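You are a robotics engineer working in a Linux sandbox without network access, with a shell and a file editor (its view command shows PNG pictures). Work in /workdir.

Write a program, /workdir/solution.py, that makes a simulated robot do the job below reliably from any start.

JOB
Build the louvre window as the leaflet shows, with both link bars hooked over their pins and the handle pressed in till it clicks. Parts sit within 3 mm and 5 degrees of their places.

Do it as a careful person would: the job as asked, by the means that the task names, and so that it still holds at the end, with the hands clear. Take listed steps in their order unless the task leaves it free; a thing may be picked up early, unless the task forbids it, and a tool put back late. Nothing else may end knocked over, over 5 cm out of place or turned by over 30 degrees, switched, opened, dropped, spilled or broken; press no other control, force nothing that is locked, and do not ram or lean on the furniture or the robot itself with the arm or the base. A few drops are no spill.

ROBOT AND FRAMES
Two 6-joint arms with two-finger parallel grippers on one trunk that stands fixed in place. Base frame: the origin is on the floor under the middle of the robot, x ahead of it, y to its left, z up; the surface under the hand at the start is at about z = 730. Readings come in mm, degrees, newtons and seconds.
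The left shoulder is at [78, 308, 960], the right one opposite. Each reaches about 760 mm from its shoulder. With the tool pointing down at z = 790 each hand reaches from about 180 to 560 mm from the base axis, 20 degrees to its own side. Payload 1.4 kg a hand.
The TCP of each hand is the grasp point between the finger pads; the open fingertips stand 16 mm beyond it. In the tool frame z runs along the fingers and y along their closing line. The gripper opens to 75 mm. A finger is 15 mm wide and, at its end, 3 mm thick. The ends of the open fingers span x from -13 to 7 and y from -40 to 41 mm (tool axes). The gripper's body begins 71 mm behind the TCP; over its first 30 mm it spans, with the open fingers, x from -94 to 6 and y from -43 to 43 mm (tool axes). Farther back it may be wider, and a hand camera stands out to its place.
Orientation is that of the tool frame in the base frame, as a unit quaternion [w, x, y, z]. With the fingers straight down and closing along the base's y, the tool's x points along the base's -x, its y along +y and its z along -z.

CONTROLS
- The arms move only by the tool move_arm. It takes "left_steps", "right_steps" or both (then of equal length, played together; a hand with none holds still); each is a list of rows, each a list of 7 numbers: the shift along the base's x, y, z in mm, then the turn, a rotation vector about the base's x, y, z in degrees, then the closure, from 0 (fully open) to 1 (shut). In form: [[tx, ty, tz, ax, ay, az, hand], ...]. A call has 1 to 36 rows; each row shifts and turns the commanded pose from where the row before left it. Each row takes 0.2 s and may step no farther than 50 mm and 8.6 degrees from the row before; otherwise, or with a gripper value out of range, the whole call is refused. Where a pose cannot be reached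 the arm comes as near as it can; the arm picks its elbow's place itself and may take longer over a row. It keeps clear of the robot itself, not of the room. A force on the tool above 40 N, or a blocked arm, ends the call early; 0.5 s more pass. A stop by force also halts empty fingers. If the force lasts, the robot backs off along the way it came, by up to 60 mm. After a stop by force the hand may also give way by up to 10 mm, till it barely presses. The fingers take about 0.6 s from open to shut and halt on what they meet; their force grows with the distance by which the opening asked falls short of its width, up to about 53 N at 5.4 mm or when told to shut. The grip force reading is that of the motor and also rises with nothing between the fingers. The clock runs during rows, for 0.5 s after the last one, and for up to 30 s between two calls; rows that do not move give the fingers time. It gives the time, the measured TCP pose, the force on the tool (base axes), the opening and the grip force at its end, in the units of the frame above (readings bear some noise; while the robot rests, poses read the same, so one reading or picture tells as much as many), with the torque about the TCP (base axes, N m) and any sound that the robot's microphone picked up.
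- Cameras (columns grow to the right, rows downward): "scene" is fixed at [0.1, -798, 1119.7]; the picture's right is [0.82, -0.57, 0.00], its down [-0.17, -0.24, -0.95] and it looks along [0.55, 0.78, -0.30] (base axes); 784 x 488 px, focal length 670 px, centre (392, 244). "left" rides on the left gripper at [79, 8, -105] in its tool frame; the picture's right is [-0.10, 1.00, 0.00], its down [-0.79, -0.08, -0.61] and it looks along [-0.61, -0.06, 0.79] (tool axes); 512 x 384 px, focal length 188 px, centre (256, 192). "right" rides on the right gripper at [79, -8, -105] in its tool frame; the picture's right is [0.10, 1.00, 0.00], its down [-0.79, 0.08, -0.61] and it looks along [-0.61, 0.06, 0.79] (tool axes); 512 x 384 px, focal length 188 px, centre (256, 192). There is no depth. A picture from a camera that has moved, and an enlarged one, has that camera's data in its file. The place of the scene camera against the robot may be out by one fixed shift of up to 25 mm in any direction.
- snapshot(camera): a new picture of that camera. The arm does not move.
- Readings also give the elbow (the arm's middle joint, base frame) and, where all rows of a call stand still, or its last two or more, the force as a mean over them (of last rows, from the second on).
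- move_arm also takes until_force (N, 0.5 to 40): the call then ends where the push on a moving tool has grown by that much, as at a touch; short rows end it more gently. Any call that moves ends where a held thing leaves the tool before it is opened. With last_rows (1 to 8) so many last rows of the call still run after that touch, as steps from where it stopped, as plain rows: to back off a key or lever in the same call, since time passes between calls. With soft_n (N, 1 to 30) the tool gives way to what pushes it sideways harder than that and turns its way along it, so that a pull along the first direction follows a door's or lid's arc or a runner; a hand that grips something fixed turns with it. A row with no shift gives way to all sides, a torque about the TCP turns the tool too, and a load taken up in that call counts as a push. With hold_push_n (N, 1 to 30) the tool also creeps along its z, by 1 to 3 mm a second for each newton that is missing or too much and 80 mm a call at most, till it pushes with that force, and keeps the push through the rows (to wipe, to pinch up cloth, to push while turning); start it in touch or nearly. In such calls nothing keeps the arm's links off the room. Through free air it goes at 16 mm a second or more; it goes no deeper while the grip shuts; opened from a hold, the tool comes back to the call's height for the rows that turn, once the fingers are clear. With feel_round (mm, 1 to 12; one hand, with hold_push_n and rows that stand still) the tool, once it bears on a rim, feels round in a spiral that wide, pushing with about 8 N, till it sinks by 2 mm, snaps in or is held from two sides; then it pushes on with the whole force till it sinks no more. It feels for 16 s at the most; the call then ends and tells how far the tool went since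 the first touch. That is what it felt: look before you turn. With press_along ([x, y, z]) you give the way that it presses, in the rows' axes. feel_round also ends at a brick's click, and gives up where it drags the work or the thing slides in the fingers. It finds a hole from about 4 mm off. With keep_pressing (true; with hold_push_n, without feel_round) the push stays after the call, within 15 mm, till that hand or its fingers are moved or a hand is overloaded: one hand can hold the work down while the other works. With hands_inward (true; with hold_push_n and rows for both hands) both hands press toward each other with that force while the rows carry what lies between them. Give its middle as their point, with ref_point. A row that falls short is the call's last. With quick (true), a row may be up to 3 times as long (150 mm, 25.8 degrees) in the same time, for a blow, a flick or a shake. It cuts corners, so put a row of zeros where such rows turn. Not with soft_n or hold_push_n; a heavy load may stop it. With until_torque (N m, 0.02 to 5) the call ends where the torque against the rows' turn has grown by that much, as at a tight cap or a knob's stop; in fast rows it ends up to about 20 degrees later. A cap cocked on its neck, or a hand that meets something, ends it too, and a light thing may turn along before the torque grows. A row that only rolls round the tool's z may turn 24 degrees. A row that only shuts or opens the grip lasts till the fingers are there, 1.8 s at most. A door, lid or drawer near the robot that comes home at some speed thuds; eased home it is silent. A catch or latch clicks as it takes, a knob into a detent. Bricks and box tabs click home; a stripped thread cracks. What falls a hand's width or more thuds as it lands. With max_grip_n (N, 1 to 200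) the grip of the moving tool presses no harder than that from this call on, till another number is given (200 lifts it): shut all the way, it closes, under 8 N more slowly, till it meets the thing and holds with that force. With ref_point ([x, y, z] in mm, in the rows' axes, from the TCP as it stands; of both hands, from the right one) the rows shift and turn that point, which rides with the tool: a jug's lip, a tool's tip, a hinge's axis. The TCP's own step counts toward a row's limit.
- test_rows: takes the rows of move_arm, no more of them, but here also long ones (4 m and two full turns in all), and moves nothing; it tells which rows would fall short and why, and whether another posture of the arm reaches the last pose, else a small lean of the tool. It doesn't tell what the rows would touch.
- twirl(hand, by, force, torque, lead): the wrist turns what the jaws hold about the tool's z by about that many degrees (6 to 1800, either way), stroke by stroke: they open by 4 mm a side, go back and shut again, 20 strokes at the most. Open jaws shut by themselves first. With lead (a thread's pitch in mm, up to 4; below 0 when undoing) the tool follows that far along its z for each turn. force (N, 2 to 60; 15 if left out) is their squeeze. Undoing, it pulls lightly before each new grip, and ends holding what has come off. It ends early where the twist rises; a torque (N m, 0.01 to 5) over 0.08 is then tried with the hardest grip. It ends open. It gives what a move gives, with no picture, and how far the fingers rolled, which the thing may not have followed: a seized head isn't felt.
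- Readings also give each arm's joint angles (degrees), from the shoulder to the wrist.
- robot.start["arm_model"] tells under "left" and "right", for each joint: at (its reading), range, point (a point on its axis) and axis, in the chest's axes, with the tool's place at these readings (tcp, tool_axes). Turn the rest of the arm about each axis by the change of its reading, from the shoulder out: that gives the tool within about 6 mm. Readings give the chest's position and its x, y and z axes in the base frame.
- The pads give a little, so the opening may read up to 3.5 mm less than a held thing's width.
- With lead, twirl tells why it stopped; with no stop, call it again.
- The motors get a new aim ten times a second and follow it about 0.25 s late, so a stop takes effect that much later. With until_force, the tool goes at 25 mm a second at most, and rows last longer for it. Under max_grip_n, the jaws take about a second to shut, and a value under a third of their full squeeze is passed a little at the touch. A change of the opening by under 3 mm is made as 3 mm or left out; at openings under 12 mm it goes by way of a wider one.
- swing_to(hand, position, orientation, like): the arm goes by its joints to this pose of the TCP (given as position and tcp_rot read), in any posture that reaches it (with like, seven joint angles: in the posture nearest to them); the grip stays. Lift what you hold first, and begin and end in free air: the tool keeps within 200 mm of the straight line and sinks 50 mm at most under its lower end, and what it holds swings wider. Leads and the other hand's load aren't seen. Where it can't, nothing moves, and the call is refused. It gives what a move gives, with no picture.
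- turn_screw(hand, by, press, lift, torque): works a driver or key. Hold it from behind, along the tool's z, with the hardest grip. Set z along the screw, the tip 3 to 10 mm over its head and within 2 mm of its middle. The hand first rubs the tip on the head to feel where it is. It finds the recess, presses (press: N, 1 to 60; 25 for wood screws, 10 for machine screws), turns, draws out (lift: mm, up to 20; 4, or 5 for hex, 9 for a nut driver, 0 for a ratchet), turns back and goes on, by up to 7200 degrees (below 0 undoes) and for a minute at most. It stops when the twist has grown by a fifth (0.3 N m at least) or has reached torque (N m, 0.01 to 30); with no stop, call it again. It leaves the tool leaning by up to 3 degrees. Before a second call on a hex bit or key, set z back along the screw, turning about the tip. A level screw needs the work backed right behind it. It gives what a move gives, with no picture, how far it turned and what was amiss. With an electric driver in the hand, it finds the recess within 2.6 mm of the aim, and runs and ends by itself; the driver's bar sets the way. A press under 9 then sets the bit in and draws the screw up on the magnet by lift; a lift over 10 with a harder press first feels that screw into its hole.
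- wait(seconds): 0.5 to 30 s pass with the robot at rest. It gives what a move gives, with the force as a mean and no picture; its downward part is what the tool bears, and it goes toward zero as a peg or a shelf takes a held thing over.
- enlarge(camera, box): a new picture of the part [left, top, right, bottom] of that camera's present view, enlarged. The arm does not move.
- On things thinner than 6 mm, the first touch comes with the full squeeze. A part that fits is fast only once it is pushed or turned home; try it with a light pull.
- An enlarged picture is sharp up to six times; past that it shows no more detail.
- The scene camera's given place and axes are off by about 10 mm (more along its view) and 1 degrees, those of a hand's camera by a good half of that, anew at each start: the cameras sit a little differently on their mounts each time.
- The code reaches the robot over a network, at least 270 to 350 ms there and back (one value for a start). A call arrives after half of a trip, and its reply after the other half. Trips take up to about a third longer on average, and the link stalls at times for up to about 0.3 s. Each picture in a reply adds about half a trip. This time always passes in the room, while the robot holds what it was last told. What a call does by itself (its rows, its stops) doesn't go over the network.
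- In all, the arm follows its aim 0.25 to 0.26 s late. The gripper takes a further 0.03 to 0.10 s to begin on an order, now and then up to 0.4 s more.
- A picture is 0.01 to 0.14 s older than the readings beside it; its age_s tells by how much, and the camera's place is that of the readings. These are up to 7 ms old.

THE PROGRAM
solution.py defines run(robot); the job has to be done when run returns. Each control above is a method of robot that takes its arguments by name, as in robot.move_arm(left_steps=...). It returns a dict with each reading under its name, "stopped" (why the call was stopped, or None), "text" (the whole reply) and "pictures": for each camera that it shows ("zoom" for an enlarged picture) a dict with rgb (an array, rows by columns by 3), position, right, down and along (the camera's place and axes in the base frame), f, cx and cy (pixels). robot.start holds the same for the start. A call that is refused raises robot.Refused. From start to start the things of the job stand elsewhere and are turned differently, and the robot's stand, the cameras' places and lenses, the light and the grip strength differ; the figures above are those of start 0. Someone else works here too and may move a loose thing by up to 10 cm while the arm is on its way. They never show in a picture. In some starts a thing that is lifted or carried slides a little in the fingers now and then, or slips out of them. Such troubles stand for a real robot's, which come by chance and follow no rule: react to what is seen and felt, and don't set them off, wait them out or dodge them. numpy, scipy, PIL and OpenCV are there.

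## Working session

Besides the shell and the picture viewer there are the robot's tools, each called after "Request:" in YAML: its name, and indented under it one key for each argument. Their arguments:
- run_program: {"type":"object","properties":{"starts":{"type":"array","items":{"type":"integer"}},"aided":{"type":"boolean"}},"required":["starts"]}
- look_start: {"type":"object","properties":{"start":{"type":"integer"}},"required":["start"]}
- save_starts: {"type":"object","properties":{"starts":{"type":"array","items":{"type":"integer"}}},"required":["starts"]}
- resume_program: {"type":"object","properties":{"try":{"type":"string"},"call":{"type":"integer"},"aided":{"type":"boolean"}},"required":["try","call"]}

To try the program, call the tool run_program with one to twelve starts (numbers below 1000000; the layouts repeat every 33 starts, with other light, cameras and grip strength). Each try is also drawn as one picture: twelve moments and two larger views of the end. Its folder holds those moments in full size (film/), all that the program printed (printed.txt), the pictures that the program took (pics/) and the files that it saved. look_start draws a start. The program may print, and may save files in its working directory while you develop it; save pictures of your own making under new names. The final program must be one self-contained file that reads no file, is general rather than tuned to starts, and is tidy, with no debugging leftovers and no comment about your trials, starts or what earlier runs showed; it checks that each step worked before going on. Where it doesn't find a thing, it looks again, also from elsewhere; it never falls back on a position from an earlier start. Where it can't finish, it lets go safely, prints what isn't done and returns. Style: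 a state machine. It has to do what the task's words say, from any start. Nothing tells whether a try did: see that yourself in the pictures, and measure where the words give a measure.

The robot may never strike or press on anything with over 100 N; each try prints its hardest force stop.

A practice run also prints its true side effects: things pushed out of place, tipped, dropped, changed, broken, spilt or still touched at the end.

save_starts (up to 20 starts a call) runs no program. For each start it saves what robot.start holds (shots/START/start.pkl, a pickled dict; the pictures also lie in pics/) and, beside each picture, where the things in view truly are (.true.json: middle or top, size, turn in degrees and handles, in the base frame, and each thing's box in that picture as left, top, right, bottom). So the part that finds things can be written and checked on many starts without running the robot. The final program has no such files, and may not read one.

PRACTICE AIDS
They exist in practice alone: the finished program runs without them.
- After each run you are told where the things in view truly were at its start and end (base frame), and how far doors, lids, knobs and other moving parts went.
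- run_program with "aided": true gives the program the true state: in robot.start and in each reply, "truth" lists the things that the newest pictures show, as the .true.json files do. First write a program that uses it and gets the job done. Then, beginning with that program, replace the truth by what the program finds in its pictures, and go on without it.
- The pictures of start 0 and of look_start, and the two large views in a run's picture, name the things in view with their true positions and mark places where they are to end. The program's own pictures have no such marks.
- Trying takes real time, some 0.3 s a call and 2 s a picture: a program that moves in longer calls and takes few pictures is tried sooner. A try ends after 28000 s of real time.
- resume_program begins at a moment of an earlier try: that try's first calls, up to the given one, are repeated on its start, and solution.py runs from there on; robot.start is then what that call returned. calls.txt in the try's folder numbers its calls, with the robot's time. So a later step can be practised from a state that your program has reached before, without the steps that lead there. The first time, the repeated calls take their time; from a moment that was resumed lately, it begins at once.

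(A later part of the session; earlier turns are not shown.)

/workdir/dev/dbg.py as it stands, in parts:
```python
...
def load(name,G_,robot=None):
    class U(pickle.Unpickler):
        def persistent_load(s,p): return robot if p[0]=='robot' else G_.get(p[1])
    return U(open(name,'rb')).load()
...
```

View /workdir/runs/031_start112/film.png

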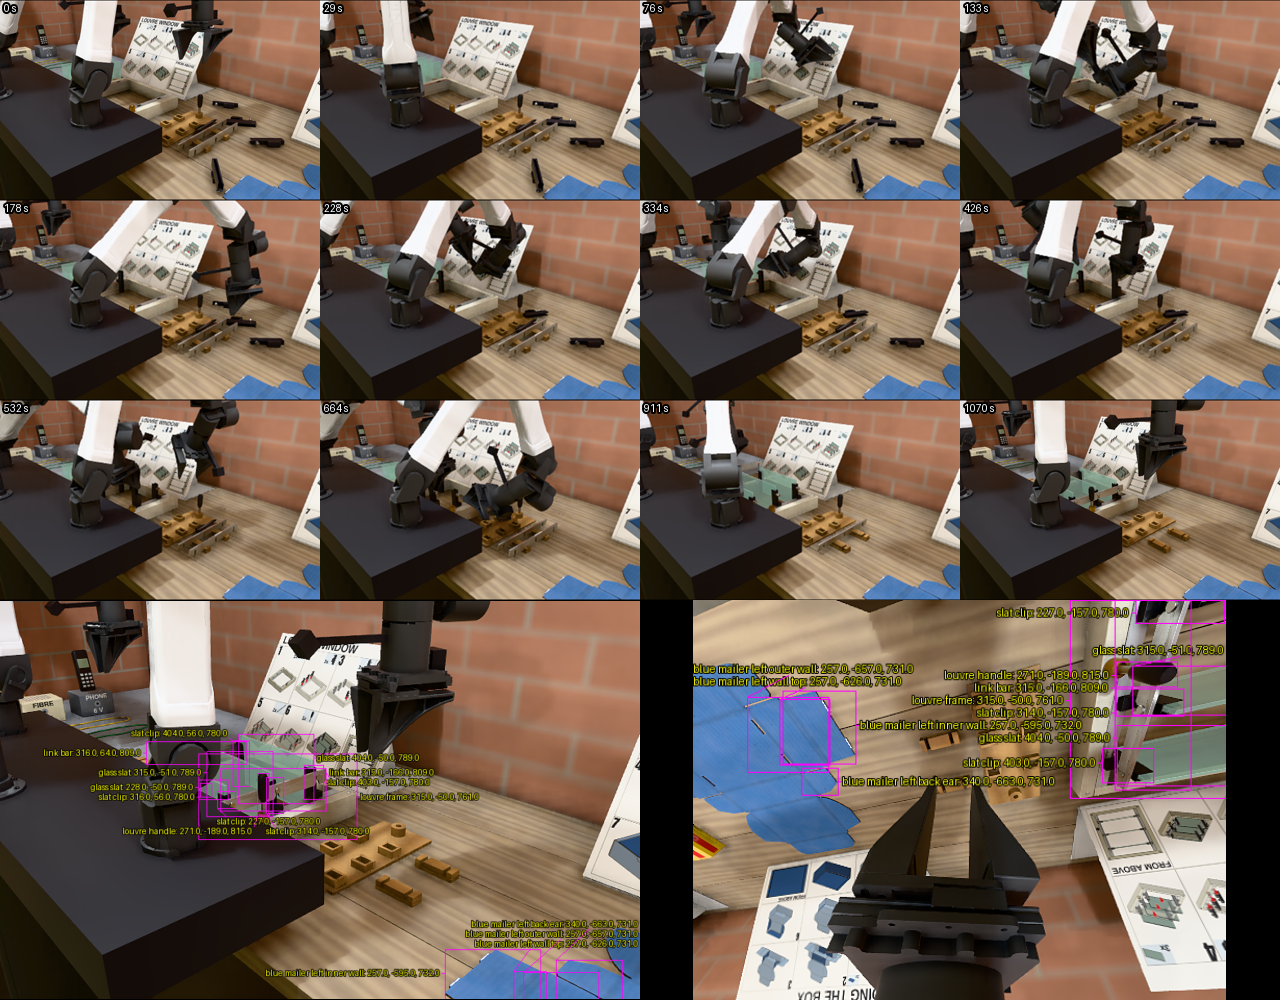

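```bash
cd /workdir && for r in 112 93; do echo == $r; grep -B1 "seated a clip" runs/031_start$r/out.txt | grep gauge | cut -c1-170; done; echo; sed -n 600,660p runs/031_start58/out.txt | cut -c1-190
```

```text
== 112
[ 533] FIT 15 gauge 0.80 514 [ 0.1  0.  -0.   0.7  0.3 -0.5] | in frame [-106.8   88.1   50. ] true [-106.   88.   50.] tilt 1 yaw 179.0
[ 803] FIT 30 gauge 0.82 651 [ 0.1  0.5 -0.   0.  -0.  -0.1] | in frame [-107.3    0.1   50. ] true [-107.    0.   50.] tilt 0 yaw -180.0
[1053] FIT 44 gauge 0.73 583 [-0.3  0.3  0.   0.5  0.2 -0.6] | in frame [-107.   -88.3   50. ] true [-107.  -88.   50.] tilt 0 yaw -180.0
[1365] FIT 59 gauge 0.81 607 [-0.4 -0.1  0.5 -0.2 -0.1  0.8] | in frame [106.9  87.6  50.5] true [107.  87.  50.] tilt 0 yaw 1.0
[1696] FIT 77 gauge 0.71 392 [ 0.   0.   0.1 -0.6  0.1  0. ] | in frame [106.7   0.   50.1] true [107.  -1.  50.] tilt 1 yaw 0.0
[2024] FIT 92 gauge 0.77 538 [-0.1  0.1  0.2 -1.  -0.3 -0.4] | in frame [106.7 -88.2  50.2] true [107. -88.  50.] tilt 1 yaw -1.0
== 93
[ 527] FIT 14 gauge 0.85 677 [-0.2 -0.2 -0.  -0.2 -0.2 -0.4] | in frame [-106.9   88.2   50. ] true [-106.5   88.7   50. ] tilt 0 yaw 179.0
[ 810] FIT 34 gauge 0.74 457 [-0.2  0.1 -0.2 -0.9 -0.  -0.3] | in frame [-106.6    0.1   49.8] true [-106.1    0.6   50. ] tilt 1 yaw -180.0
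[1087] FIT 49 gauge 0.81 473 [ 0.4 -0.2 -0.1 -0.2  0.1  0.2] | in frame [-107.   -88.4   49.9] true [-106.7  -87.5   50. ] tilt 0 yaw -180.0
[1322] FIT 63 gauge 0.79 603 [-0.2  0.1  0.2  0.5 -0.6 -0.3] | in frame [106.9  88.2  50.2] true [107.8  88.5  50. ] tilt 0 yaw -1.0
[1559] FIT 77 gauge 0.85 626 [ 0.3  0.  -0.1  0.8 -0.  -0.6] | in frame [106.7  -0.3  49.9] true [107.2   0.4  50. ] tilt 1 yaw -1.0
[1856] FIT 92 gauge 0.83 619 [ 0.   0.4  0.3  0.3  0.1 -0.3] | in frame [107.2 -88.   50.3] true [107.6 -87.7  50. ] tilt 0 yaw -1.0

[2667] FIT 135 gauge 0.82 787 [ 0.5 -1.1 -0.1 -0.1 -0.5  0.2] | in frame [  1.2 -87.6  58.8] true [  1.4 -88.2  59. ] tilt 0 yaw 0.0
[2667] seated a slat 0.82 [ 1.2  0.4 -0.2]
[2675]    move left 2 to [365.6 154.1 867.4] err [-0.1  0.2  0.1] dq [-0. -0.  0.  0.  0. -0.] F [-0.2 -0.3 -1.7] w 14.6 
[2675] STATE noting call 416 step 8
[2675] STATE choosing call 416 step 9
[2679] picks [('left', array([ 514., -195.,  749.]), 139, 0), ('left', array([ 512., -235.,  750.]), 356, 0), ('right', array([ 514., -195.,  749.]), 165, 0), ('right', array([ 512., -235., 
[2679] STATE picking call 416 step 9
[2691]    move right 15 to [ 291.1 -384.1  943.7] err [-0.1 -0.2  1.7] dq [ 0.1 -0.5  0.1 -0.   0.2 -0. ] F [ 0.1  0.8 -1.1] w 56.0 
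[2691]    move left 17 to [ 427.3 -187.3  793.9] err [ 1.4  1.4 -3.8] dq [-0.1  1.  -1.4  1.1  0.1 -0.3] F [-4.   7.2  2.6] w 17.6 
[2694] FIT 136 part [48.] 0.48 133 [ 2.2  0.4  1.4  0.   0.7 -0.9] | err [4.1 2.8 2.6]
[2699]    move left 7 to [ 450.5 -189.6  777.5] err [-1.3 -1.7 -0.9] dq [ 0.2  0.7 -1.3  0.9  0.2  0. ] F [-2.6  5.   0.2] w 17.6 
[2702]    move left 6 to [ 450.5 -189.6  777.5] err [-1.8  1.9 -2. ] dq [ 0.  -0.2  0.5  0.3 -0.   0.3] F [-2.4  4.   0.6] w 17.6 
[2705]    move left 6 to [ 450.5 -189.6  777.5] err [ 0.8 -0.7  0.6] dq [ 0.   0.3 -0.6  0.2  0.2 -0.1] F [-1.8  0.2  0.9] w 17.6 
[2708]    move left 4 to [ 465.  -192.5  764. ] err [-0.4 -2.   3.6] dq [ 0.2 -0.1 -0.4  0.2  0.3 -0. ] F [-5.   6.2  2. ] w 17.6 
[2711] closed left short 2.4 width 4.5 4 [ 1.6  0.5  3.1 -1.1 -0.5  2.3]
[2714]    move left 3 to [ 466.6 -192.   792.1] err [  0.1   0.2 -19.8] dq [-0.4  1.   2.4 -3.4 -1.4  1. ] F [ 1.7 -3.8 -5.9] w 4.2 
[2717]    move left 2 to [ 466.6 -192.   767.1] err [-1.8  0.5  7.2] dq [-0.2 -1.1  0.1  1.8 -0.7  2.4] F [-6.5  6.2  0.9] w 3.9 
[2723]    move left 4 to [ 428.7 -180.3  801.7] err [ 3.1 -1.3 11.2] dq [-0.2 -1.1 -0.1  0.1 -0.2 -0.2] F [ 2.8 -4.9 -1.4] w 19.9 
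[2723] SETBACK the part is caught
[2723] STATE recovering call 427 step 9
[2723] STATE relocating call 427 step 9
[2730]    move right 2 to [ 291.1 -384.1  943.7] err [-0.5 -0.3 -1.2] dq [-0.2  0.3 -0.   0.1 -0.1 -0.1] F [0.5 0.9 1.4] w 56.0 
[2730]    move left 25 to [372.2 -29.8 971. ] err [ 3.2 -0.2  5. ] dq [-0.4  0.4 -2.   1.5 -0.4 -0.2] F [ 0.  -4.6  1.2] w 19.9 
[2734] match [725, 523, 479]
[2734] STATE choosing call 429 step 9
[2736] picks [('left', array([ 512., -235.,  750.]), 356, 0), ('left', array([ 514., -196.,  757.]), 94, 280), ('right', array([ 512., -235.,  750.]), 165, 0), ('right', array([ 514., -196.,
[2736] STATE picking call 429 step 9
[2751]    move left 26 to [282.8 383.4 945. ] err [ 1.8 -0.5  2. ] dq [-0.  -0.1 -0.4  0.1 -0.4 -0.2] F [3.7 0.6 0.6] w 19.9 
[2751]    move right 15 to [ 425.2 -235.1  794.7] err [-1.6  0.4 -2.4] dq [0.2 0.3 0.  0.1 0.2 0.1] F [-0.2 -0.2  2. ] w 28.0 
[2753] FIT 137 part [69.] 0.69 177 [-2.1  0.8 -1.5 -0.3 -0.2 -0.7] | err [9.  3.1 0. ]
[2757]    move right 7 to [ 443.7 -233.3  774.1] err [-1.1  0.9 -0.3] dq [ 0.3 -0.1  0.1  0.1  0.3  0.3] F [-1.2  0.   1.2] w 28.0 
[2760]    move right 4 to [ 458.6 -233.5  760.7] err [-0.9  0.3  0.7] dq [-0.1 -0.2  0.5 -0.6 -0.3 -0.1] F [-2.9  0.3  3.3] w 28.0 
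[2762] closed right short 1.1 width 3.6 4 [ 1.4 -1.4  2.  -0.1 -0.6 -0.1]
[2765]    move right 3 to [ 460.  -234.9  787.7] err [1.9 0.8 2.7] dq [-0.1 -0.3 -0.2  0.1 -0.4 -0.1] F [-1.4 -0.1 -2.3] w 3.6 
[2765] STATE routing call 435 step 9
[2765] routing right inf
[2765] STATE passing call 435 step 9
[2780]    move right 16 to [412.9 110.9 863.9] err [ 0.6 -1.  -0.2] dq [-0.2  0.   0.  -0.  -0.2  0.1] F [-1.4 -0.9  1.4] w 3.6 
[2789]    move left 18 to [394.5 222.2 935.7] err [-0.5  0.   1.9] dq [-0.   0.3 -0.9  1.2 -0.1  0. ] F [0.9 0.1 1.9] w 31.9 
[2793] FIT 138 part [86.] 0.86 136 [ 1.3 -2.9  2.9  2.3  0.3  0.6] | err [-0.8  9.2  5. ]
[2798]    move left 7 to [403.1 207.3 914.5] err [-0.9  1.2  0.3] dq [-0.2 -0.  -0.1  0.5 -0.1 -0.2] F [0.5 1.1 1.1] w 31.9 
[2802]    move left 4 to [408.1 201.5 896. ] err [0.4 0.3 0.3] dq [-0.1  0.2 -0.3  0.3 -0.1 -0.1] F [-0.8  0.7 -0.2] w 31.9 
[2805] closed left short 0.3 width 3.4 4 [-0.3  0.5 -1.   0.2  0.4 -0. ]
[2812]    move right 4 to [406.7  65.9 880.1] err [0.4 1.9 1.1] dq [ 0.1  0.2 -0.2 -0.5 -0.3  0.3] F [ 2.3  2.3 -2. ] w 27.7 
[2812] STATE routing call 443 step 9
[2812] routing left 32.47382455646595
[2812] STATE lining_up call 443 step 9
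[2812] goal blocked right [ 10.8 -34.5] 30.0
[2836]    move left 18 to [398.5 261.9 868. ] err [-1.7  0.2 -1.9] dq [ 0.1  0.3 -0.2  0.6  0.1 -0.2] F [-3.3  2.1 -0.8] w 3.4 
[2840]    move right 6 to [430.2 162.2 949.1] err [ 1.3 -1.3 -2.8] dq [-0.2  0.4 -0.5  0.7 -0.2  0.1] F [-4.7 -3.7  0.3] w 27.7 
[2843] FIT 139 frame left 0.68 791 [ 0.9 -2.3 -0.2  0.   0.2 -0.4] 
[2851] FIT 140 frame right 0.77 1147 [-0.4 -3.8  0.7 -0.1  0.1 -0.5] 
[2857] FIT 141 part [89.] 0.89 677 [ 8.5  0.4 -0.8 -0.8 -3.3 -0. ] | in frame [-112.     7.4  120.9] true [-111.7    8.9  121. ] tilt 2 yaw 179.0
[2858] FIT 142 gauge 0.89 678 [ 8.6  0.5 -0.7 -1.1 -3.3  0.1] | in frame [-112.1    7.5  121. ] true [-111.7    8.9  121. ] tilt 2 yaw 179.0
[2868]    move left 6 to [390.  264.2 850.5] err [ 0.4 -0.5  0.8] dq [ 0.2 -0.  -0.2  0.2  0.2  0.2] F [0.1 0.  1.7] w 3.4 
[2871] FIT 143 frame left 0.70 675 [-0.4 -1.3  0.8  0.2  0.  -0.2] 
[2878] FIT 144 frame right 0.78 1164 [-0.9 -1.   1.1 -0.2 -0.3 -0.3] 
[2882] FIT 145 part [85.] 0.85 589 [-0.5  0.2 -1.2  0.1  0.1  0.1] | in frame [-113.5   -0.6  103.3] true [-113.1    0.9  103. ] tilt 2 yaw -180.0
[2884] FIT 146 gauge 0.84 579 [-0.3  0.4 -1.   0.2  0.3  0.3] | in frame [-113.7   -0.4  103.5] true [-113.1    0.9  103. ] tilt 2 yaw -180.0
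[2884] change [-0.9 -1.3  0.1 -0.9 -1.1 -0.8] now [-0.4 -1.9 24.8 -0.4 -1.2 24.1]
[2884] STATE inserting call 454 step 9
```

```bash
cd /workdir && sed -n 118,160p runs/031_start112/out.txt | cut -c1-190; echo ======; sed -n 425,445p runs/031_start58/out.txt | cut -c1-190
```

```text
[ 524] FIT 12 frame left 0.88 1787 [-0.2  0.3 -0.6  0.1  0.1  0. ] 
[ 529] FIT 13 frame right 0.84 1354 [-1.  -0.4 -2.4 -0.5 -0.6  0.5] 
[ 532] FIT 14 part [81.] 0.81 519 [ 0.1  0.1  0.1  0.7  0.2 -0.3] | in frame [-106.9   88.1   50.1] true [-106.   88.   50.] tilt 1 yaw 179.0
[ 533] FIT 15 gauge 0.80 514 [ 0.1  0.  -0.   0.7  0.3 -0.5] | in frame [-106.8   88.1   50. ] true [-106.   88.   50.] tilt 1 yaw 179.0
[ 533] seated a clip in the jamb without the bush 0.80 [ 0.  -0.1 -0. ]
[ 534] STATE noting call 73 step 0
[ 534] STATE choosing call 73 step 1
[ 542] picks [('right', array([ 197., -242.,  738.]), 308, 0), ('right', array([ 600., -311.,  736.]), 215, 0), ('right', array([ 522., -422.,  736.]), 163, 1), ('right', array([ 467., -538.
[ 542] STATE picking call 73 step 1
[ 554]    move left 17 to [287.7 381.5 943.7] err [-0.2  1.1  4.7] dq [-0.1 -0.3 -0.7  0.8  0.1 -0.3] F [ 1.3  0.2 -0.3] w 21.1 
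[ 554]    move right 16 to [ 502.7 -395.9  793.4] err [-4.1  0.7 -3.4] dq [-0.1 -0.3  1.4 -0.8 -0.2  0.2] F [-3.2  1.4  0.2] w 56.3 
[ 557] FIT 16 part [84.] 0.84 313 [ 0.2 -0.4  3.2 -0.6  0.5  0.1] | err [-0.  -1.7  1.4]
[ 559]    move right 6 to [ 507.3 -401.8  769.4] err [-0.3  1.5 -1.1] dq [ 0.2  0.2 -0.1  0.1  0.1  0.1] F [-2.3  1.7  1.4] w 56.3 
[ 561]    move right 4 to [ 510.1 -406.1  750.1] err [ 1.2 -0.3  1.6] dq [-0.1 -0.1 -0.2  0.1 -0.2 -0. ] F [-3.   1.3 -0.6] w 56.3 
[ 563] closed right short 1.3 width 32.3 32.5 [ 2.6 -0.4  1.6  0.  -0.6 -0. ]
[ 566]    move right 4 to [ 512.7 -406.5  781.6] err [ 0.1 -0.3  0.8] dq [-0.  -0.1  0.1 -0.   0.  -0. ] F [-0.2  0.2 -1.6] w 32.3 
[ 566] STATE routing call 79 step 1
[ 566] routing right inf
[ 566] STATE passing call 79 step 1
[ 572]    HEARD 80 stopped in row 7 (right hand): the held thing left the tool; the commanded pose is now the measured one
[ 572] CUT stopped in row 7 (right hand): the held thing left the tool; the commanded pose is now the measured one []
[ 572]    move right 20 to [443.6  53.6 864.1] err [  71.5 -320.6  -44.3] dq [-33.5   8.6 -16.5  36.1  26.   42.2] F [-0.2 -0.4  0.2] w 0.0 STOPPED
[ 572] SETBACK the part has slipped out
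[ 572] STATE recovering call 80 step 1
[ 573] STATE choosing call 80 step 1
[ 578] picks [('right', array([ 197., -242.,  738.]), 308, 0), ('right', array([ 600., -311.,  736.]), 215, 0), ('right', array([ 467., -538.,  736.]), 275, 24), ('right', array([ 534., -271
[ 579] STATE picking call 80 step 1
[ 587]    move right 7 to [ 589.2 -295.   789.9] err [-2.5 -1.4 -3.8] dq [-0.1 -0.1  1.1 -0.7 -0.1 -0.4] F [-4.6 -0.7  0.5] w 56.1 
[ 591] FIT 17 part [73. 57. 39. 41.] 0.73 250 [ 0.1  1.1  4.6  0.6 -1.7  0.3] | err [0.8 0.2 2.9]
[ 596]    move right 6 to [ 595.8 -305.8  770.1] err [1.3 2.3 0.9] dq [ 0.3  0.1 -0.4  0.1  0.1  0.3] F [-1.6  0.1  0.5] w 56.1 
[ 600]    move right 6 to [ 595.8 -305.8  770.1] err [ 0.6 -0.3  0.4] dq [-0.1 -0.1  0.2 -0.4 -0.1 -0.2] F [-0.9  0.4  0.4] w 56.1 
[ 602]    move right 4 to [ 601.6 -313.9  752.7] err [-0.4 -0.5 -1.4] dq [-0.   0.3 -0.2  0.1  0.1  0. ] F [-4.3 -0.1  0.8] w 56.1 
[ 605] closed right short -1.3 width 32.6 32.5 [ 2.2 -0.3 -1.4  0.  -0.1 -0. ]
[ 608]    move right 4 to [ 603.8 -314.2  781.4] err [ 3.  -0.5  4.2] dq [-0.1 -0.2 -0.4 -0.   0.  -0. ] F [ 1.9  0.8 -1. ] w 32.6 
[ 608] STATE routing call 87 step 1
[ 608] routing right inf
[ 608] STATE passing call 87 step 1
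[ 626]    move right 12 to [483.1 -67.2 860.3] err [-0.4 -3.3 -3.5] dq [-0.3  0.2  0.   0.5  0.5 -0.6] F [ 1.7 -0.2  1.5] w 32.3 
[ 635]    move left 14 to [439.8 -32.7 936.5] err [ 2.6  2.9 -1.8] dq [-0.4  0.4 -0.3  0.2 -0.2 -1. ] F [-3.   2.9 -1.5] w 40.2 
[ 638] FIT 18 part [75.] 0.75 218 [ 0.4 -2.4 -1.1 -3.4  0.9  3.5] | err [-1.6  0.4  3.4]
[ 645]    move left 7 to [452.  -43.8 906.9] err [ 0.4 -1.4  1.2] dq [ 0.1  0.  -0.2 -0.2 -0.  -0.2] F [-5.1  4.5 -1.1] w 40.2 
[ 651]    move left 6 to [452.  -43.8 906.9] err [-0.1 -0.4  2.7] dq [ 0.  -0.4  0.2 -0.2 -0.  -0.2] F [-1.7  0.4  0.7] w 40.2 
[ 655]    move left 4 to [460.8 -49.8 889.9] err [-0.2  1.6 -1.1] dq [-0.1  0.   0.   0.2  0.1 -0.2] F [-2.2  1.1 -0.4] w 40.2 
======
[1942] FIT 82 part [83.] 0.83 520 [ 0.1  0.4  0.1 -0.1 -0.1  0.1] | in frame [105.1 -87.1  80.1] true [104.6 -87.6  79. ] tilt 0 yaw 0.0
[1945] FIT 83 gauge 0.83 525 [-0.1  0.2 -0.1 -0.1 -0.2  0.1] | in frame [105.4 -87.3  80. ] true [104.6 -87.6  79. ] tilt 0 yaw 0.0
[1945] change [-0.5  0.7 -0.4] now [-1.4  0.8 29.9]
[1945] STATE inserting call 292 step 5
[1956]    move left 5 to [370.6  48.  836.2] err [ 1.2 -0.  12.1] dq [-0.  -1.2 -1.1  2.   0.2  0.3] F [1.6 1.7 9.5] w 11.2 
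[1956] peck 0 0 [ 0.4  1.7 26.1] [1.6 1.7 9.5]
[1960]    move left 2 to [370.6  48.3 856.2] err [-1.9  1.2 -1.1] dq [ 0.1 -0.2  0.6 -0.2  0.1  0.1] F [ 0.3 -0.1 -2.5] w 11.2 
[1966]    move left 6 to [372.1  49.3 853.2] err [ 0.9 -1.   1. ] dq [ 0.   0.  -0.2  0.1  0.  -0. ] F [0.3 0.2 0.1] w 11.2 
[1972]    move left 6 to [372.1  49.3 853.2] err [ 0.1 -0.6 -1.1] dq [ 0.1  0.2 -0.1 -0.   0.  -0. ] F [-1.7  0.8  0.9] w 11.2 
[1978]    move left 5 to [372.1  48.  836.2] err [ 0.7  0.  12. ] dq [-0.1 -1.2 -1.2  2.2 -0.  -0. ] F [1.1 0.8 8.5] w 11.2 
[1978] peck 0 1.5 [ 0.3  2.4 26.1] [1.1 0.8 8.5]
[1982]    move left 2 to [372.1  48.3 856.2] err [-1.4  2.5  0.2] dq [-0.1 -0.2  0.2  0.5  0.1  0.1] F [-1.2 -0.2 -1.3] w 11.2 
[1988]    move left 6 to [369.1  49.2 853.2] err [ 1.4 -0.7  9.1] dq [-0.2 -0.9 -0.8  1.  -0.3  0.4] F [0.4 1.4 6.1] w 11.2 
[1994]    move left 6 to [369.1  49.2 853.2] err [ 1.5 -0.9  8.9] dq [-0.2 -1.  -0.6  0.8 -0.4 -0.1] F [-1.7  1.7  7.4] w 11.2 
[1994] SETBACK something is in the left hand's way
[1994] STATE recovering call 300 step 5
[1999]    move left 3 to [370.5  48.2 882.1] err [ -0.6   2.  -10.1] dq [ 0.1  0.7  1.4 -1.7  0.6  0.1] F [ 0.1 -0.2 -0.5] w 11.2 
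[1999] STATE examining call 301 step 5
[2006]    move right 3 to [249.2 -51.3 926. ] err [-1.4  0.9  1.4] dq [ 0.3  0.1 -0.4  0.7 -0.   0.4] F [ 0.6  3.  -0.1] w 56.0 
[2009] FIT 84 part [85.] 0.85 298 [-0.2 -0.3 -3.5  0.9 -0.4 -0.9] | err [-0.3  0.8 -0.3]
[2009] slide 0.8516491476700928 [ 0.8 -0.   3.4  0.   0.9  0. ]
```

```bash
cd /workdir && for f in runs/02[6-9]_*/out.txt runs/03*/out.txt; do awk -v f=$f '/STATE/{st=$0} /HEARD.*left the tool/{h=$0; getline; getline; print f, "|", substr(st,8), "|", substr(h,11,34), "|", substr($0,11,80)}' $f; done | sed 's/runs\///; s/\/out.txt//'; echo; grep -h "HEARD" runs/02[6-9]_*/out.txt runs/03*/out.txt | sed 's/.*HEARD [0-9]* //' | cut -c1-90 | sed 's/[0-9.]\+/N/g' | sort | uniq -c | sort -rn | head -20
```

```text
026_start56 | STATE picking call 439 step 6 | HEARD 446 stopped in row 6 (left h | move left 6 to [458.  353.7 872.3] err [1.7 1.4 1.8] dq [-0.  -0.1 -0.1 -0.3  0.
028_start133 | STATE picking call 426 step 10 | HEARD 432 stopped in row 3 (right  | move right 3 to [ 465.7 -294.2  788.5] err [1.5 0.1 3.4] dq [-0.  -0.4 -0.2  0.2
029_start115 | STATE picking call 350 step 9 | HEARD 356 stopped in row 3 (right  | move right 3 to [ 410.5 -247.8  787. ] err [4.3 2.1 4.5] dq [-0.1 -0.5 -0.5  0.2
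030_start61 | STATE picking call 368 step 6 | HEARD 374 stopped in row 6 (left h | move left 6 to [463.2 294.1 870.2] err [10.5 -0.6 12. ] dq [ 0.  -1.  -0.8 -1.1 
031_start109 | STATE picking call 282 step 6 | HEARD 289 stopped in row 6 (left h | move left 6 to [411.8 302.7 870.5] err [ 3.1 -0.5 -0.3] dq [ 0.  -0.4  0.6 -1.5 
031_start112 | STATE passing call 79 step 1 | HEARD 80 stopped in row 7 (right h | move right 20 to [443.6  53.6 864.1] err [  71.5 -320.6  -44.3] dq [-33.5   8.6 

     18 heard: snap
     11 stopped in row N (left hand): the arm was blocked; the commanded pose is now the measured
      4 stopped in row N (right hand): the force on the tool passed its limit at N N (the reading
      3 stopped in row N (right hand): the held thing left the tool; the commanded pose is now the
      3 stopped in row N (left hand): the held thing left the tool; the commanded pose is now the 
      1 stopped in row N (right hand): the arm was blocked; the commanded pose is now the measure
```

```bash
cd /workdir && grep -h "SETBACK" runs/030*/out.txt runs/031*/out.txt | sed 's/.*SETBACK //' | sort | uniq -c | sort -rn; sed -n 195,208p runs/031_start114/out.txt | cut -c1-200; echo ...; sed -n 370,408p runs/031_start114/out.txt | cut -c1-200; echo ==== 125; sed -n 285,326p runs/031_start125/out.txt | cut -c1-180
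```

```text
      4 the clip is not where it was
      3 the part has slipped out
      2 the fingers did not close on the part as they should
      2 the clip can't be made out in the hand
      2 something is in the right hand's way
      1 the part is caught
      1 the clip does not go in
      1 something is in the left hand's way
      1 an arm was stopped on its way
[ 830]    move right 4 to [ 524.3 -217.3  797.9] err [ 0.6 -0.2  1. ] dq [-0.  -0.  -0.2  0.2 -0.   0. ] F [ 0.5  0.5 -1.6] w 0.0 
[ 830] STATE choosing call 124 step 2
[ 834] picks [('left', array([ 547., -123.,  737.]), 471, 0), ('right', array([ 547., -123.,  737.]), 336, 0), ('right', array([ 532., -222.,  743.]), 139, 340)]
[ 834] STATE picking call 124 step 2
[ 845]    move right 10 to [ 554.4 -140.4  793.7] err [-2.  -1.5 -2.9] dq [-0.  -1.1  2.9 -1.6  0.2 -0.2] F [-5.6 -1.6 -0.8] w 40.0 
[ 848] FIT 31 part [81.] 0.81 389 [ 0.7  0.9  3.4 -1.2 -0.8 -0.9] | err [2.2 0.5 2.4]
[ 852]    move right 6 to [ 554.8 -138.5  769.6] err [-0.4 -0.1 -4.2] dq [ 0.   0.7 -0.5  0.1  0.1  0.1] F [-3.2  0.1  0.3] w 40.0 
[ 854]    move right 3 to [ 555.3 -138.5  749.6] err [3.7 1.  9.5] dq [ 0.  -0.5 -1.2  0.8  0.1  0. ] F [-0.1 -0.3  0.7] w 40.0 
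[ 854] closed right short 9.4 width 40.0 32.5 [ 3.7  1.   9.5  0.1 -0.8 -0. ]
[ 862]    move right 4 to [ 557.  -137.7  807. ] err [ 6.6  1.7 15.1] dq [-0.   0.7 -4.9  2.6 -0.   0. ] F [-0.5  0.3 -1.2] w 40.0 
[ 862] SETBACK the fingers did not close on the part as they should
[ 862] STATE recovering call 130 step 2
[ 862] STATE choosing call 130 step 2
[ 864] picks [('left', array([ 547., -123.,  740.]), 316, 340), ('right', array([ 547., -123.,  740.]), 348, 340), ('right', array([ 532., -222.,  743.]), 150, 340)]
...
[1571] FIT 73 gauge 0.83 566 [-0.5 -0.1  0.3 -0.6 -0.2 -0.2] | in frame [106.9  -0.5  50.3] true [107.    0.1  50. ] tilt 1 yaw 0.0
[1571] seated a clip in the jamb with the bush 0.83 [ 0.1 -0.5  0.3]
[1571] STATE noting call 239 step 4
[1571] STATE choosing call 239 step 5
[1573] picks [('left', array([ 547., -122.,  739.]), 364, 60), ('right', array([ 547., -122.,  739.]), 395, 60)]
[1578] drags [('left', array([ 547., -122.,  739.]), 757, array([-7.8, -4.2, 25. ])), ('right', array([ 547., -122.,  739.]), 385, array([ 39.5, -29.6, -75. ]))]
[1578] STATE picking call 239 step 5
[1595]    move right 13 to [ 293.7 -383.8  944.6] err [-0.2  1.7  0.3] dq [ 0.1  0.1 -0.1  0.3 -0.4 -0.1] F [-3.2  1.5 -0.5] w 56.8 
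[1595]    move left 10 to [523.6 -54.3 781.7] err [ 2.  -3.6  2.1] dq [ 0.3  0.1 -0.4 -0.5  0.3  0. ] F [-0.5  0.1  0. ] w 44.2 
[1604] FIT 74 part [ 0. -4. -4. -4.] 0.00 0 [ 0.  0.  0.  0. -0.  0.] 
[1604] SETBACK the clip is not where it was
[1604] STATE recovering call 241 step 5
[1610]    move left 3 to [525.5 -57.9 803.8] err [ 1.6  1.  -0.2] dq [-0.2  0.3 -0.6  0.4 -0.1 -0.1] F [ 3.6 -2.  -0.8] w 44.2 
[1610] STATE choosing call 242 step 5
[1613] picks [('left', array([ 547., -122.,  739.]), 388, 400), ('right', array([ 547., -122.,  739.]), 406, 400)]
[1624] drags [('left', array([ 547., -122.,  739.]), 766, array([-11.1,  -7.2,  25. ])), ('right', array([ 547., -122.,  739.]), 385, array([  19.6, -130. ,  -50. ]))]
[1624] STATE searching call 242 step 5
[1642]    move left 16 to [289.1 383.9 944.6] err [-1.   1.   0.3] dq [-0.3 -0.2  0.1  0.  -0.  -0.3] F [3.6 1.2 0. ] w 44.2 
[1642]    move right 16 to [ 521.3 -209.9  954.5] err [ 1.1 -1.5 -1.3] dq [-0.3  0.6 -0.7  0.5 -0.3  0.1] F [-5.3 -1.9 -1.8] w 56.8 
[1654]    move left 1 to [289.1 383.9 944.6] err [-2.5 -0.5 -1.4] dq [-0.1  0.   0.4  0.1 -0.  -0.2] F [-0.3  1.   0.8] w 44.2 
[1654]    move right 17 to [429.9 -84.1 940.7] err [-0.7 -0.3 -0.1] dq [ 0.1  0.1 -0.   0.2  0.2 -0.2] F [ 1.5 -0.3 -0.4] w 56.8 
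[1662]    move left 1 to [289.1 383.9 944.6] err [ 0.8  0.3 -1.8] dq [-0.   0.4  0.1 -0.3  0.   0.1] F [-0.1 -0.7 -0.5] w 44.2 
[1662]    move right 12 to [ 589.3 -162.9  977.9] err [-1.7  0.8 -2.2] dq [ 0.1 -0.   0.4  0.1  0.  -0.1] F [-8.2 -0.5 -2.1] w 56.8 
[1667] stray [ 546.8 -121.1  739. ] 1.04 0.79 1100 [0.1 1.  0. ]
[1667] FIT 75 strays
[1667] STATE choosing call 248 step 5
[1669] picks [('left', array([ 547., -121.,  739.]), 380, 120), ('right', array([ 547., -121.,  739.]), 358, 120)]
[1677] drags [('left', array([ 547., -121.,  739.]), 758, array([-13.4,  -5. ,  25. ])), ('right', array([ 547., -121.,  739.]), 395, array([ 30.1, -47.8, -50. ]))]
[1677] STATE picking call 248 step 5
[1696]    move right 6 to [ 554.1 -137.8  796. ] err [ 1.3 -1.  -2.3] dq [-0.1  3.4 -6.3  3.7  0.2  0. ] F [-6.4 -1.3  0.1] w 40.8 
[1699]    move right 2 to [ 554.1 -137.8  796. ] err [-2.3  0.3 -2.2] dq [ 0.1  0.   0.5 -0.  -0.1  0. ] F [ 4.5  0.7 -0.3] w 40.8 
[1702] FIT 76 part [80.] 0.80 383 [ 1.9 -0.4  2.5 -0.6 -0.6 -0.3] | err [2.8 0.5 3.5]
[1705]    move right 6 to [ 556.3 -137.5  770.7] err [-5.  -1.1 -6.1] dq [ 0.1 -1.2  3.8 -2.1  0.1  0.3] F [-0.1  0.5  0.6] w 40.8 
[1709]    move right 6 to [ 556.3 -137.5  770.7] err [-6.  -1.2 -4.3] dq [-0.  -0.8  2.7 -1.  -0.2 -0.2] F [2.4 0.5 1.8] w 40.8 
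[1709] SETBACK something is in the right hand's way
[1709] STATE recovering call 253 step 5
[1713]    move right 6 to [ 550.4 -138.7  816.4] err [-3.4 -1.6 -3.5] dq [-0.1 -0.   0.9  0.  -0.1 -0. ] F [ 4.8  1.3 -0.2] w 40.8 
[1713] STATE choosing call 254 step 5
[1715] picks [('left', array([ 549., -121.,  741.]), 391, 460), ('right', array([ 549., -121.,  741.]), 331, 460)]
==== 125
[1332]    move left 6 to [554.7 -70.3 828.4] err [ 2.1  0.6 13.6] dq [ 0.  -1.3 -0.2  0.5  0.8 -0.3] F [ 1.5 -2.3  1.8] w 30.7 
[1332] twist -3 [-0.8  3.4 23.7] [ 1.5 -2.3  1.8]
[1336]    move left 3 to [554.  -70.8 852.4] err [-0.1  1.7 -1.3] dq [-0.1 -0.2  0.7 -0.4  0.  -0.2] F [-3.3  2.4 -0.5] w 30.7 
[1343]    move left 6 to [555.5 -69.8 849.4] err [-0.3  0.2 -0.6] dq [ 0.   0.3 -0.5  0.5  0.1 -0.1] F [-3.8  3.5 -0.8] w 30.7 
[1348]    move left 6 to [555.5 -69.8 849.4] err [ 1.5 -0.7  2.1] dq [-0.  -0.1 -0.1 -0.3  0.1 -0. ] F [ 0.9 -0.2  1.1] w 30.7 
[1353]    move left 6 to [555.5 -69.8 849.4] err [-0.4 -0.5 -1.7] dq [-0.1 -0.   0.4 -0.4 -0.5 -0.1] F [-3.   3.2  0.3] w 30.7 
[1359]    move left 6 to [555.5 -69.8 849.4] err [ 0.7  0.8 -0.5] dq [-0.   0.2 -0.2  0.1  0.3  0.2] F [-3.6  3.8 -0.4] w 30.7 
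[1366]    move left 6 to [555.4 -70.8 832.4] err [ 3.6 -0.6 11.4] dq [-0.1 -0.9 -0.2 -0.1  0.6  0.1] F [ 2.6 -2.1  5.5] w 30.4 
[1366] peck 0 1.5 [ 1.2  6.7 25.7] [ 2.6 -2.1  5.5]
[1371]    move left 3 to [555.5 -70.8 852.4] err [-2.6  2.4 -1.7] dq [ 0.  -0.3  0.7  0.3  0.2  0.2] F [ 0.2 -0.2 -2.1] w 30.4 
[1377]    move left 6 to [552.5 -69.7 849.4] err [-0.1  1.5  2.4] dq [-0.1 -0.3 -0.1  0.5  0.1  0. ] F [-2.8  2.9 -0.3] w 30.4 
[1382]    move left 6 to [552.5 -69.7 849.4] err [ 0.4 -0.3  1.3] dq [-0.1 -0.1 -0.1  0.1 -0.2  0.1] F [-2.8  3.3 -0.5] w 30.4 
[1387]    move left 6 to [552.5 -69.7 849.4] err [ 0.1 -0.6 -0.6] dq [ 0.   0.2 -0.4  0.2  0.  -0. ] F [-3.2  4.   0.3] w 30.4 
[1392]    move left 6 to [552.4 -70.7 832.4] err [ 1.7 -0.5  9.7] dq [ 0.  -0.5 -1.   1.   0.5  0. ] F [ 1.  -0.8  3.7] w 30.4 
[1392] peck 0 -1.5 [ 0.5  1.  23.8] [ 1.  -0.8  3.7]
[1399]    move left 6 to [551.7 -71.2 828.4] err [ 1.9 -0.4 13.8] dq [ 0.1 -1.  -0.7  0.7  0.4 -1.3] F [-4.2  4.4  3.7] w 30.4 
[1399] twist 3 [ 0.   1.3 23.8] [-4.2  4.4  3.7]
[1405]    move left 6 to [553.2 -70.2 828.4] err [ 2.9  0.4 13.7] dq [ 0.1 -1.2 -0.3  0.3  1.1 -0.3] F [ 2.2 -3.5  1.8] w 30.4 
[1405] twist -3 [-0.9  3.1 23.9] [ 2.2 -3.5  1.8]
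[1408]    move left 3 to [552.5 -70.7 852.4] err [-0.7  1.3 -4. ] dq [-0.  -0.4  1.7 -1.4 -0.  -0.1] F [-2.3  3.7 -0.5] w 30.4 
[1413]    move left 6 to [554.  -71.1 849.4] err [ 0.4 -0.5  0.9] dq [ 0.   0.3 -0.8  0.6  0.2  0.2] F [-6.1  6.8  0.2] w 30.4 
[1419]    move left 6 to [554.  -71.1 849.4] err [ 0.1 -0.1  2.2] dq [ 0.  -0.3  0.2 -0.1  0.2  0.1] F [-3.3  2.9  0.5] w 30.4 
[1425]    move left 6 to [554.  -71.1 849.4] err [-0.6  0.3 -3. ] dq [-0.   0.4 -0.3  0.3 -0.1  0.1] F [-4.5  3.4 -0.7] w 30.4 
[1432]    move left 6 to [554.  -71.1 849.4] err [ 0.7 -0.2  3.3] dq [-0.   0.  -0.7  0.6  0.  -0.1] F [-1.4  2.4  0.4] w 30.4 
[1439]    move left 6 to [553.9 -72.1 832.4] err [1.3 0.4 9. ] dq [ 0.2 -0.8 -0.   0.1  0.9 -0.7] F [ 2.  -3.2  5.7] w 30.4 
[1439] peck 1.3 0 [ 0.2  2.5 23. ] [ 2.  -3.2  5.7]
[1447]    move left 6 to [553.2 -72.6 828.4] err [ 1.   0.3 13. ] dq [ 0.1 -1.4  0.3  0.   0.6 -1.7] F [-6.4  7.3  4.2] w 30.4 
[1447] twist 3 [ 0.2  2.1 22.9] [-6.4  7.3  4.2]
[1453]    move left 6 to [554.6 -71.6 828.4] err [ 1.8  1.3 13.2] dq [ 0.1 -1.3  0.   0.4  1.2 -0.4] F [0.9 0.4 3.1] w 30.4 
[1453] twist -3 [-0.7  3.3 23.3] [0.9 0.4 3.1]
[1457]    move left 3 to [554.  -72.1 852.4] err [ 0.5  1.6 -3.6] dq [-0.1  0.1  0.7 -0.7  0.1 -0.1] F [-6.6  7.1 -0.8] w 30.4 
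[1464]    move left 6 to [554.1 -68.5 849.4] err [-1.3 -1.1 -1.7] dq [ 0.1 -0.   0.3 -0.3 -0.3 -0. ] F [-3.2  2.5  0.2] w 30.4 
[1473]    move left 6 to [554.1 -68.5 849.4] err [ 0.4 -1.7  1.5] dq [ 0.1  0.2 -0.6  0.2  0.1  0.1] F [-5.9  6.5  0.4] w 30.4 
[1480]    move left 6 to [554.1 -68.5 849.4] err [ 0.  -0.8  0.1] dq [-0.  -0.   0.1 -0.2 -0.3  0. ] F [-5.1  5.4  0.5] w 30.4 
[1486]    move left 6 to [554.1 -68.5 849.4] err [-1.2  1.8 -1.8] dq [-0.  -0.3  0.9 -0.3  0.  -0.1] F [-3.1  3.6  0.1] w 30.4 
[1492]    move left 6 to [554.  -69.5 832.4] err [ 5.5 -1.6 11.3] dq [ 0.  -0.7 -0.2 -0.9  1.  -0.2] F [-2.1  4.   2.6] w 30.4 
[1492] peck -1.3 0 [ 0.7  7.8 25.7] [-2.1  4.   2.6]
[1497]    move left 3 to [554.  -69.5 852.4] err [1.1 0.5 3.8] dq [-0.1 -0.5  0.3 -0.2  0.2  0.1] F [-4.   3.7 -2. ] w 30.4 
[1497] SETBACK the clip does not go in
[1497] STATE recovering call 221 step 3
[1502]    move left 3 to [555.1 -68.9 876.2] err [ 0.3 -2.7  4.7] dq [ 0.1  0.4 -1.7  1.1 -0.   0.1] F [ 2.5 -3.3 -1.3] w 30.4 
[1502] STATE examining call 222 step 3
```

```bash
cd /workdir && sed -n 78,90p runs/031_start109/out.txt | cut -c1-330; echo ...; sed -n 224,236p runs/031_start148/out.txt | cut -c1-330; echo ...; sed -n 312,322p runs/030_start61/out.txt | cut -c1-330
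cat > tmp/mv.py <<'E'
import sys,glob,pickle
sys.path.insert(0,'dev'); from S import *; import S as SS
dbg.G=vars(SS)
for run in sys.argv[1:]:
    prev={}
    print('==',run)
    for f in sorted(glob.glob('runs/%s/fit/[0-9][0-9][0-9].pkl'%run)):
        tag,views,item,before,frame=dbg.load(f,vars(SS))
        T=[t for v in views for t in v.truth if t['name']=='slat clip' and t['centre'][2]<790 and t['centre'][1]<0]
        if tag.startswith('part') and len(views)==1: print(f[-7:-4],tag,sorted(tuple(int(c) for c in t['centre']) for t in T))
E
python tmp/mv.py 031_start109 031_start148 030_start61 2>&1 | cut -c1-220 | grep -v "\[\]$" | head -70
```

```text
[ 381] stray [ 457.3 -187.9  777.6] 0.93 0.58 806 [-0.4 -0.   0.9]
[ 381] FIT 2 strays
[ 381] STATE choosing call 42 step 0
[ 396] picks [('left', array([ 457., -188.,  778.]), 29, 31), ('right', array([ 260., -280.,  737.]), 287, 0), ('right', array([ 271., -410.,  737.]), 151, 0), ('right', array([ 480., -452.,  736.]), 160, 20), ('right', array([ 624., -355.,  737.]), 210, 42), ('right', array([ 558., -268.,  737.]), 265, 66), ('right', array([ 45
[ 396] STATE picking call 42 step 0
[ 419]    move right 16 to [ 280.3 -383.7  947.4] err [0.7 0.4 3.1] dq [ 0.3 -0.3 -0.4  0.4  0.1 -0.1] F [ 1.   0.4 -0.4] w 75.0 
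[ 419]    move left 18 to [ 448.1 -139.6  845.3] err [-1.4  1.4 -2.2] dq [-0.  -0.   0.4  0.1 -0.1  0.1] F [-2.8  2.4  0.6] w 36.0 
[ 424] FIT 3 part [62. 57. 47. 38.] 0.62 158 [-0.1 -2.9  5.3  0.8 -2.  -3.8] | err [ 0.2 -1.8  4.9]
[ 424] SETBACK the clip is not where it was
[ 424] STATE recovering call 44 step 0
[ 424] STATE choosing call 44 step 0
[ 431] picks [('left', array([ 457., -188.,  778.]), 42, 340), ('right', array([ 260., -280.,  737.]), 287, 0), ('right', array([ 271., -410.,  737.]), 151, 0), ('right', array([ 480., -452.,  736.]), 160, 20), ('right', array([ 624., -355.,  737.]), 210, 42), ('right', array([ 558., -268.,  737.]), 265, 66), ('right', array([ 4
[ 431] STATE picking call 44 step 0
...
[1018] FIT 43 gauge 0.85 827 [ 0.3  0.2  0.3  0.   0.1 -0.4] | in frame [-107.1  -88.2   50.3] true [-107.5  -87.9   50. ] tilt 0 yaw -180.0
[1018] seated a clip in the jamb without the bush 0.85 [0.3 0.2 0.3]
[1018] STATE noting call 149 step 2
[1018] STATE choosing call 149 step 3
[1026] picks [('left', array([ 304., -101.,  736.]), 318, 0), ('left', array([551., -91., 740.]), 342, 25), ('right', array([ 298., -134.,  738.]), 301, 0), ('right', array([ 304., -101.,  736.]), 288, 0), ('right', array([551., -91., 740.]), 275, 25)]
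[1026] STATE picking call 149 step 3
[1049]    move right 13 to [344.5 -95.7 797.4] err [ 0.1 -1.5  1.2] dq [-0.2 -0.2  0.1  0.2  0.1 -0.1] F [ 3.1  1.6 -0.3] w 33.1 
[1056] FIT 44 part [8. 4. 7. 4.] 0.14 55 [-0.8  1.6  0.1 -0.1 -0.3 -4.7] | err [ 6.2 33.8 -2.2]
[1056] SETBACK the clip is not where it was
[1056] STATE recovering call 151 step 3
[1056] STATE choosing call 151 step 3
[1062] picks [('left', array([ 304., -101.,  736.]), 340, 340), ('left', array([551., -91., 740.]), 342, 25), ('right', array([ 298., -134.,  738.]), 301, 0), ('right', array([ 304., -101.,  736.]), 309, 340), ('right', array([551., -91., 740.]), 275, 25)]
[1062] STATE picking call 151 step 3
...
[1027] stray [ 527.7 -115.   741. ] 0.67 0.45 628 [ 0.3  0.9 -0. ]
[1027] FIT 51 strays
[1027] STATE choosing call 197 step 3
[1033] picks [('left', array([ 406., -166.,  747.]), 360, 102), ('left', array([ 528., -115.,  741.]), 255, 91), ('right', array([ 406., -166.,  747.]), 287, 102), ('right', array([ 528., -115.,  741.]), 228, 91)]
[1033] STATE picking call 197 step 3
[1048]    move right 29 to [ 517.  -113.5  797.2] err [ 1.  -2.9 -0.2] dq [-0.4  0.3 -0.6  0.7 -0.1 -0.1] F [ 0.3 -0.2  1.7] w 55.9 
[1053] FIT 52 part [45. 41. 45. 43.] 0.45 188 [-2.1  2.8  1.8  0.5  3.6 -0.1] | err [ 1.6  6.8 -1.1]
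[1053] SETBACK the clip is not where it was
[1053] STATE recovering call 199 step 3
[1053] STATE choosing call 199 step 3
[1059] picks [('left', array([ 406., -166.,  747.]), 360, 102), ('left', array([ 528., -115.,  741.]), 274, 400), ('right', array([ 406., -166.,  747.]), 287, 102), ('right', array([ 528., -115.,  741.]), 229, 400)]
== 031_start109
003 part [62. 57. 47. 38.] [(259, -280, 738), (269, -411, 738), (457, -189, 778), (477, -453, 738), (555, -269, 738), (620, -356, 738)]
004 part [83.] [(259, -280, 738), (269, -411, 738), (457, -189, 778), (477, -453, 738), (555, -269, 738), (620, -356, 738)]
005 part [53.] [(259, -280, 738), (457, -189, 778), (477, -453, 738), (555, -269, 738), (620, -356, 738)]
018 part [82.] [(259, -280, 738), (457, -189, 778), (477, -453, 738), (555, -269, 738), (620, -356, 738)]
019 part [82.] [(259, -280, 738), (457, -189, 778), (555, -269, 738), (620, -356, 738)]
033 part [84.] [(259, -280, 738), (457, -189, 778), (555, -269, 738), (620, -356, 738)]
034 part [78.] [(259, -280, 738), (457, -189, 778), (555, -269, 738)]
047 part [86.] [(243, -77, 780), (259, -280, 738), (457, -189, 778), (555, -269, 738)]
048 part [83.] [(243, -77, 780), (259, -280, 738), (457, -189, 778)]
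061 part [81.] [(243, -77, 780), (259, -280, 738), (457, -189, 778)]
062 part [76.] [(243, -77, 780), (457, -189, 778)]
063 part [63.] [(243, -77, 780), (457, -189, 778)]
077 part [81.] [(243, -77, 780), (457, -189, 778), (466, -18, 780)]
090 part [91.] [(243, -77, 780), (455, -105, 780), (466, -18, 780)]
091 part [89.] [(243, -77, 780), (455, -105, 780), (466, -18, 780)]
104 part [87.] [(243, -77, 780), (455, -105, 780), (466, -18, 780)]
118 part [91.] [(243, -77, 780), (454, -105, 780), (466, -19, 780)]
131 part [84.] [(243, -77, 780), (454, -105, 780), (466, -18, 780)]
147 part [83.] [(243, -77, 780), (454, -105, 780), (466, -18, 780)]
160 part [83.] [(243, -77, 780), (455, -105, 780), (466, -18, 780)]
== 031_start148
002 part [85.] [(297, -133, 738), (304, -86, 738), (331, -219, 740), (445, -401, 738), (544, -358, 738), (551, -90, 740)]
003 part [63.] [(297, -133, 738), (304, -86, 738), (331, -219, 740), (544, -358, 738), (551, -90, 740)]
016 part [83.] [(297, -133, 738), (304, -86, 738), (331, -219, 740), (544, -358, 738), (551, -90, 740)]
017 part [79.] [(297, -133, 738), (304, -86, 738), (331, -219, 740), (551, -90, 740)]
030 part [89.] [(297, -133, 738), (304, -86, 738), (331, -219, 740), (551, -90, 740)]
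031 part [83.] [(297, -133, 738), (304, -86, 738), (551, -90, 740)]
044 part [8. 4. 7. 4.] [(253, -78, 738), (297, -133, 738), (551, -90, 740)]
045 part [81.] [(253, -78, 738), (297, -133, 738), (551, -90, 740)]
046 part [86.] [(253, -78, 738), (297, -133, 738)]
059 part [84.] [(253, -78, 738), (297, -133, 738)]
060 part [71.] [(253, -78, 738)]
075 part [88.] [(277, -121, 738)]
== 030_start61
003 part [74. 64. 53. 52.] [(338, -158, 742), (391, -98, 742), (406, -164, 749), (521, -156, 744), (545, -373, 738), (679, -123, 738)]
004 part [82.] [(337, -158, 742), (404, -165, 749), (521, -156, 744), (545, -373, 738), (679, -123, 738)]
018 part [78. 55. 56. 58.] [(337, -158, 742), (404, -165, 749), (521, -156, 744), (545, -373, 738), (679, -123, 738)]
019 part [82.] [(337, -158, 742), (404, -165, 749), (521, -156, 744), (679, -123, 738)]
035 part [74. 60. 63. 62.] [(337, -158, 742), (404, -165, 749), (524, -119, 744), (679, -123, 738)]
036 part [83.] [(404, -165, 749), (524, -119, 744), (679, -123, 738)]
052 part [45. 41. 45. 43.] [(404, -165, 749), (524, -119, 744), (679, -123, 738)]
055 part [76. 58. 53. 56.] [(404, -165, 749), (524, -119, 744), (679, -123, 738)]
058 part [75. 58. 52. 56.] [(404, -165, 749), (524, -119, 744), (679, -123, 738)]
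059 part [85.] [(524, -119, 744), (679, -123, 738)]
076 part [74. 57. 44. 40.] [(485, -5, 780), (524, -119, 744), (679, -123, 738)]
077 part [79.] [(485, -5, 780), (679, -123, 738)]
094 part [64. 56. 11. 36.] [(397, -3, 780), (485, -5, 780), (679, -123, 738)]
095 part [86.] [(397, -3, 780), (485, -5, 780)]
096 part [64.] [(397, -3, 780), (485, -5, 780)]
112 part [80.] [(397, -3, 780), (485, -5, 780)]
113 part [92.] [(397, -3, 780), (485, -5, 780)]
119 part [74. 71. 72.] [(397, -3, 780), (485, -5, 780)]
135 part [91.] [(397, -3, 780), (485, -5, 780)]
152 part [87.] [(397, -3, 780), (485, -5, 780)]
168 part [68.] [(397, -3, 780), (485, -5, 780)]
169 part [87.] [(397, -3, 780), (485, -5, 780)]
183 part [78.] [(397, -3, 780), (485, -5, 780)]
196 part [83.] [(397, -3, 780), (485, -5, 780)]
```

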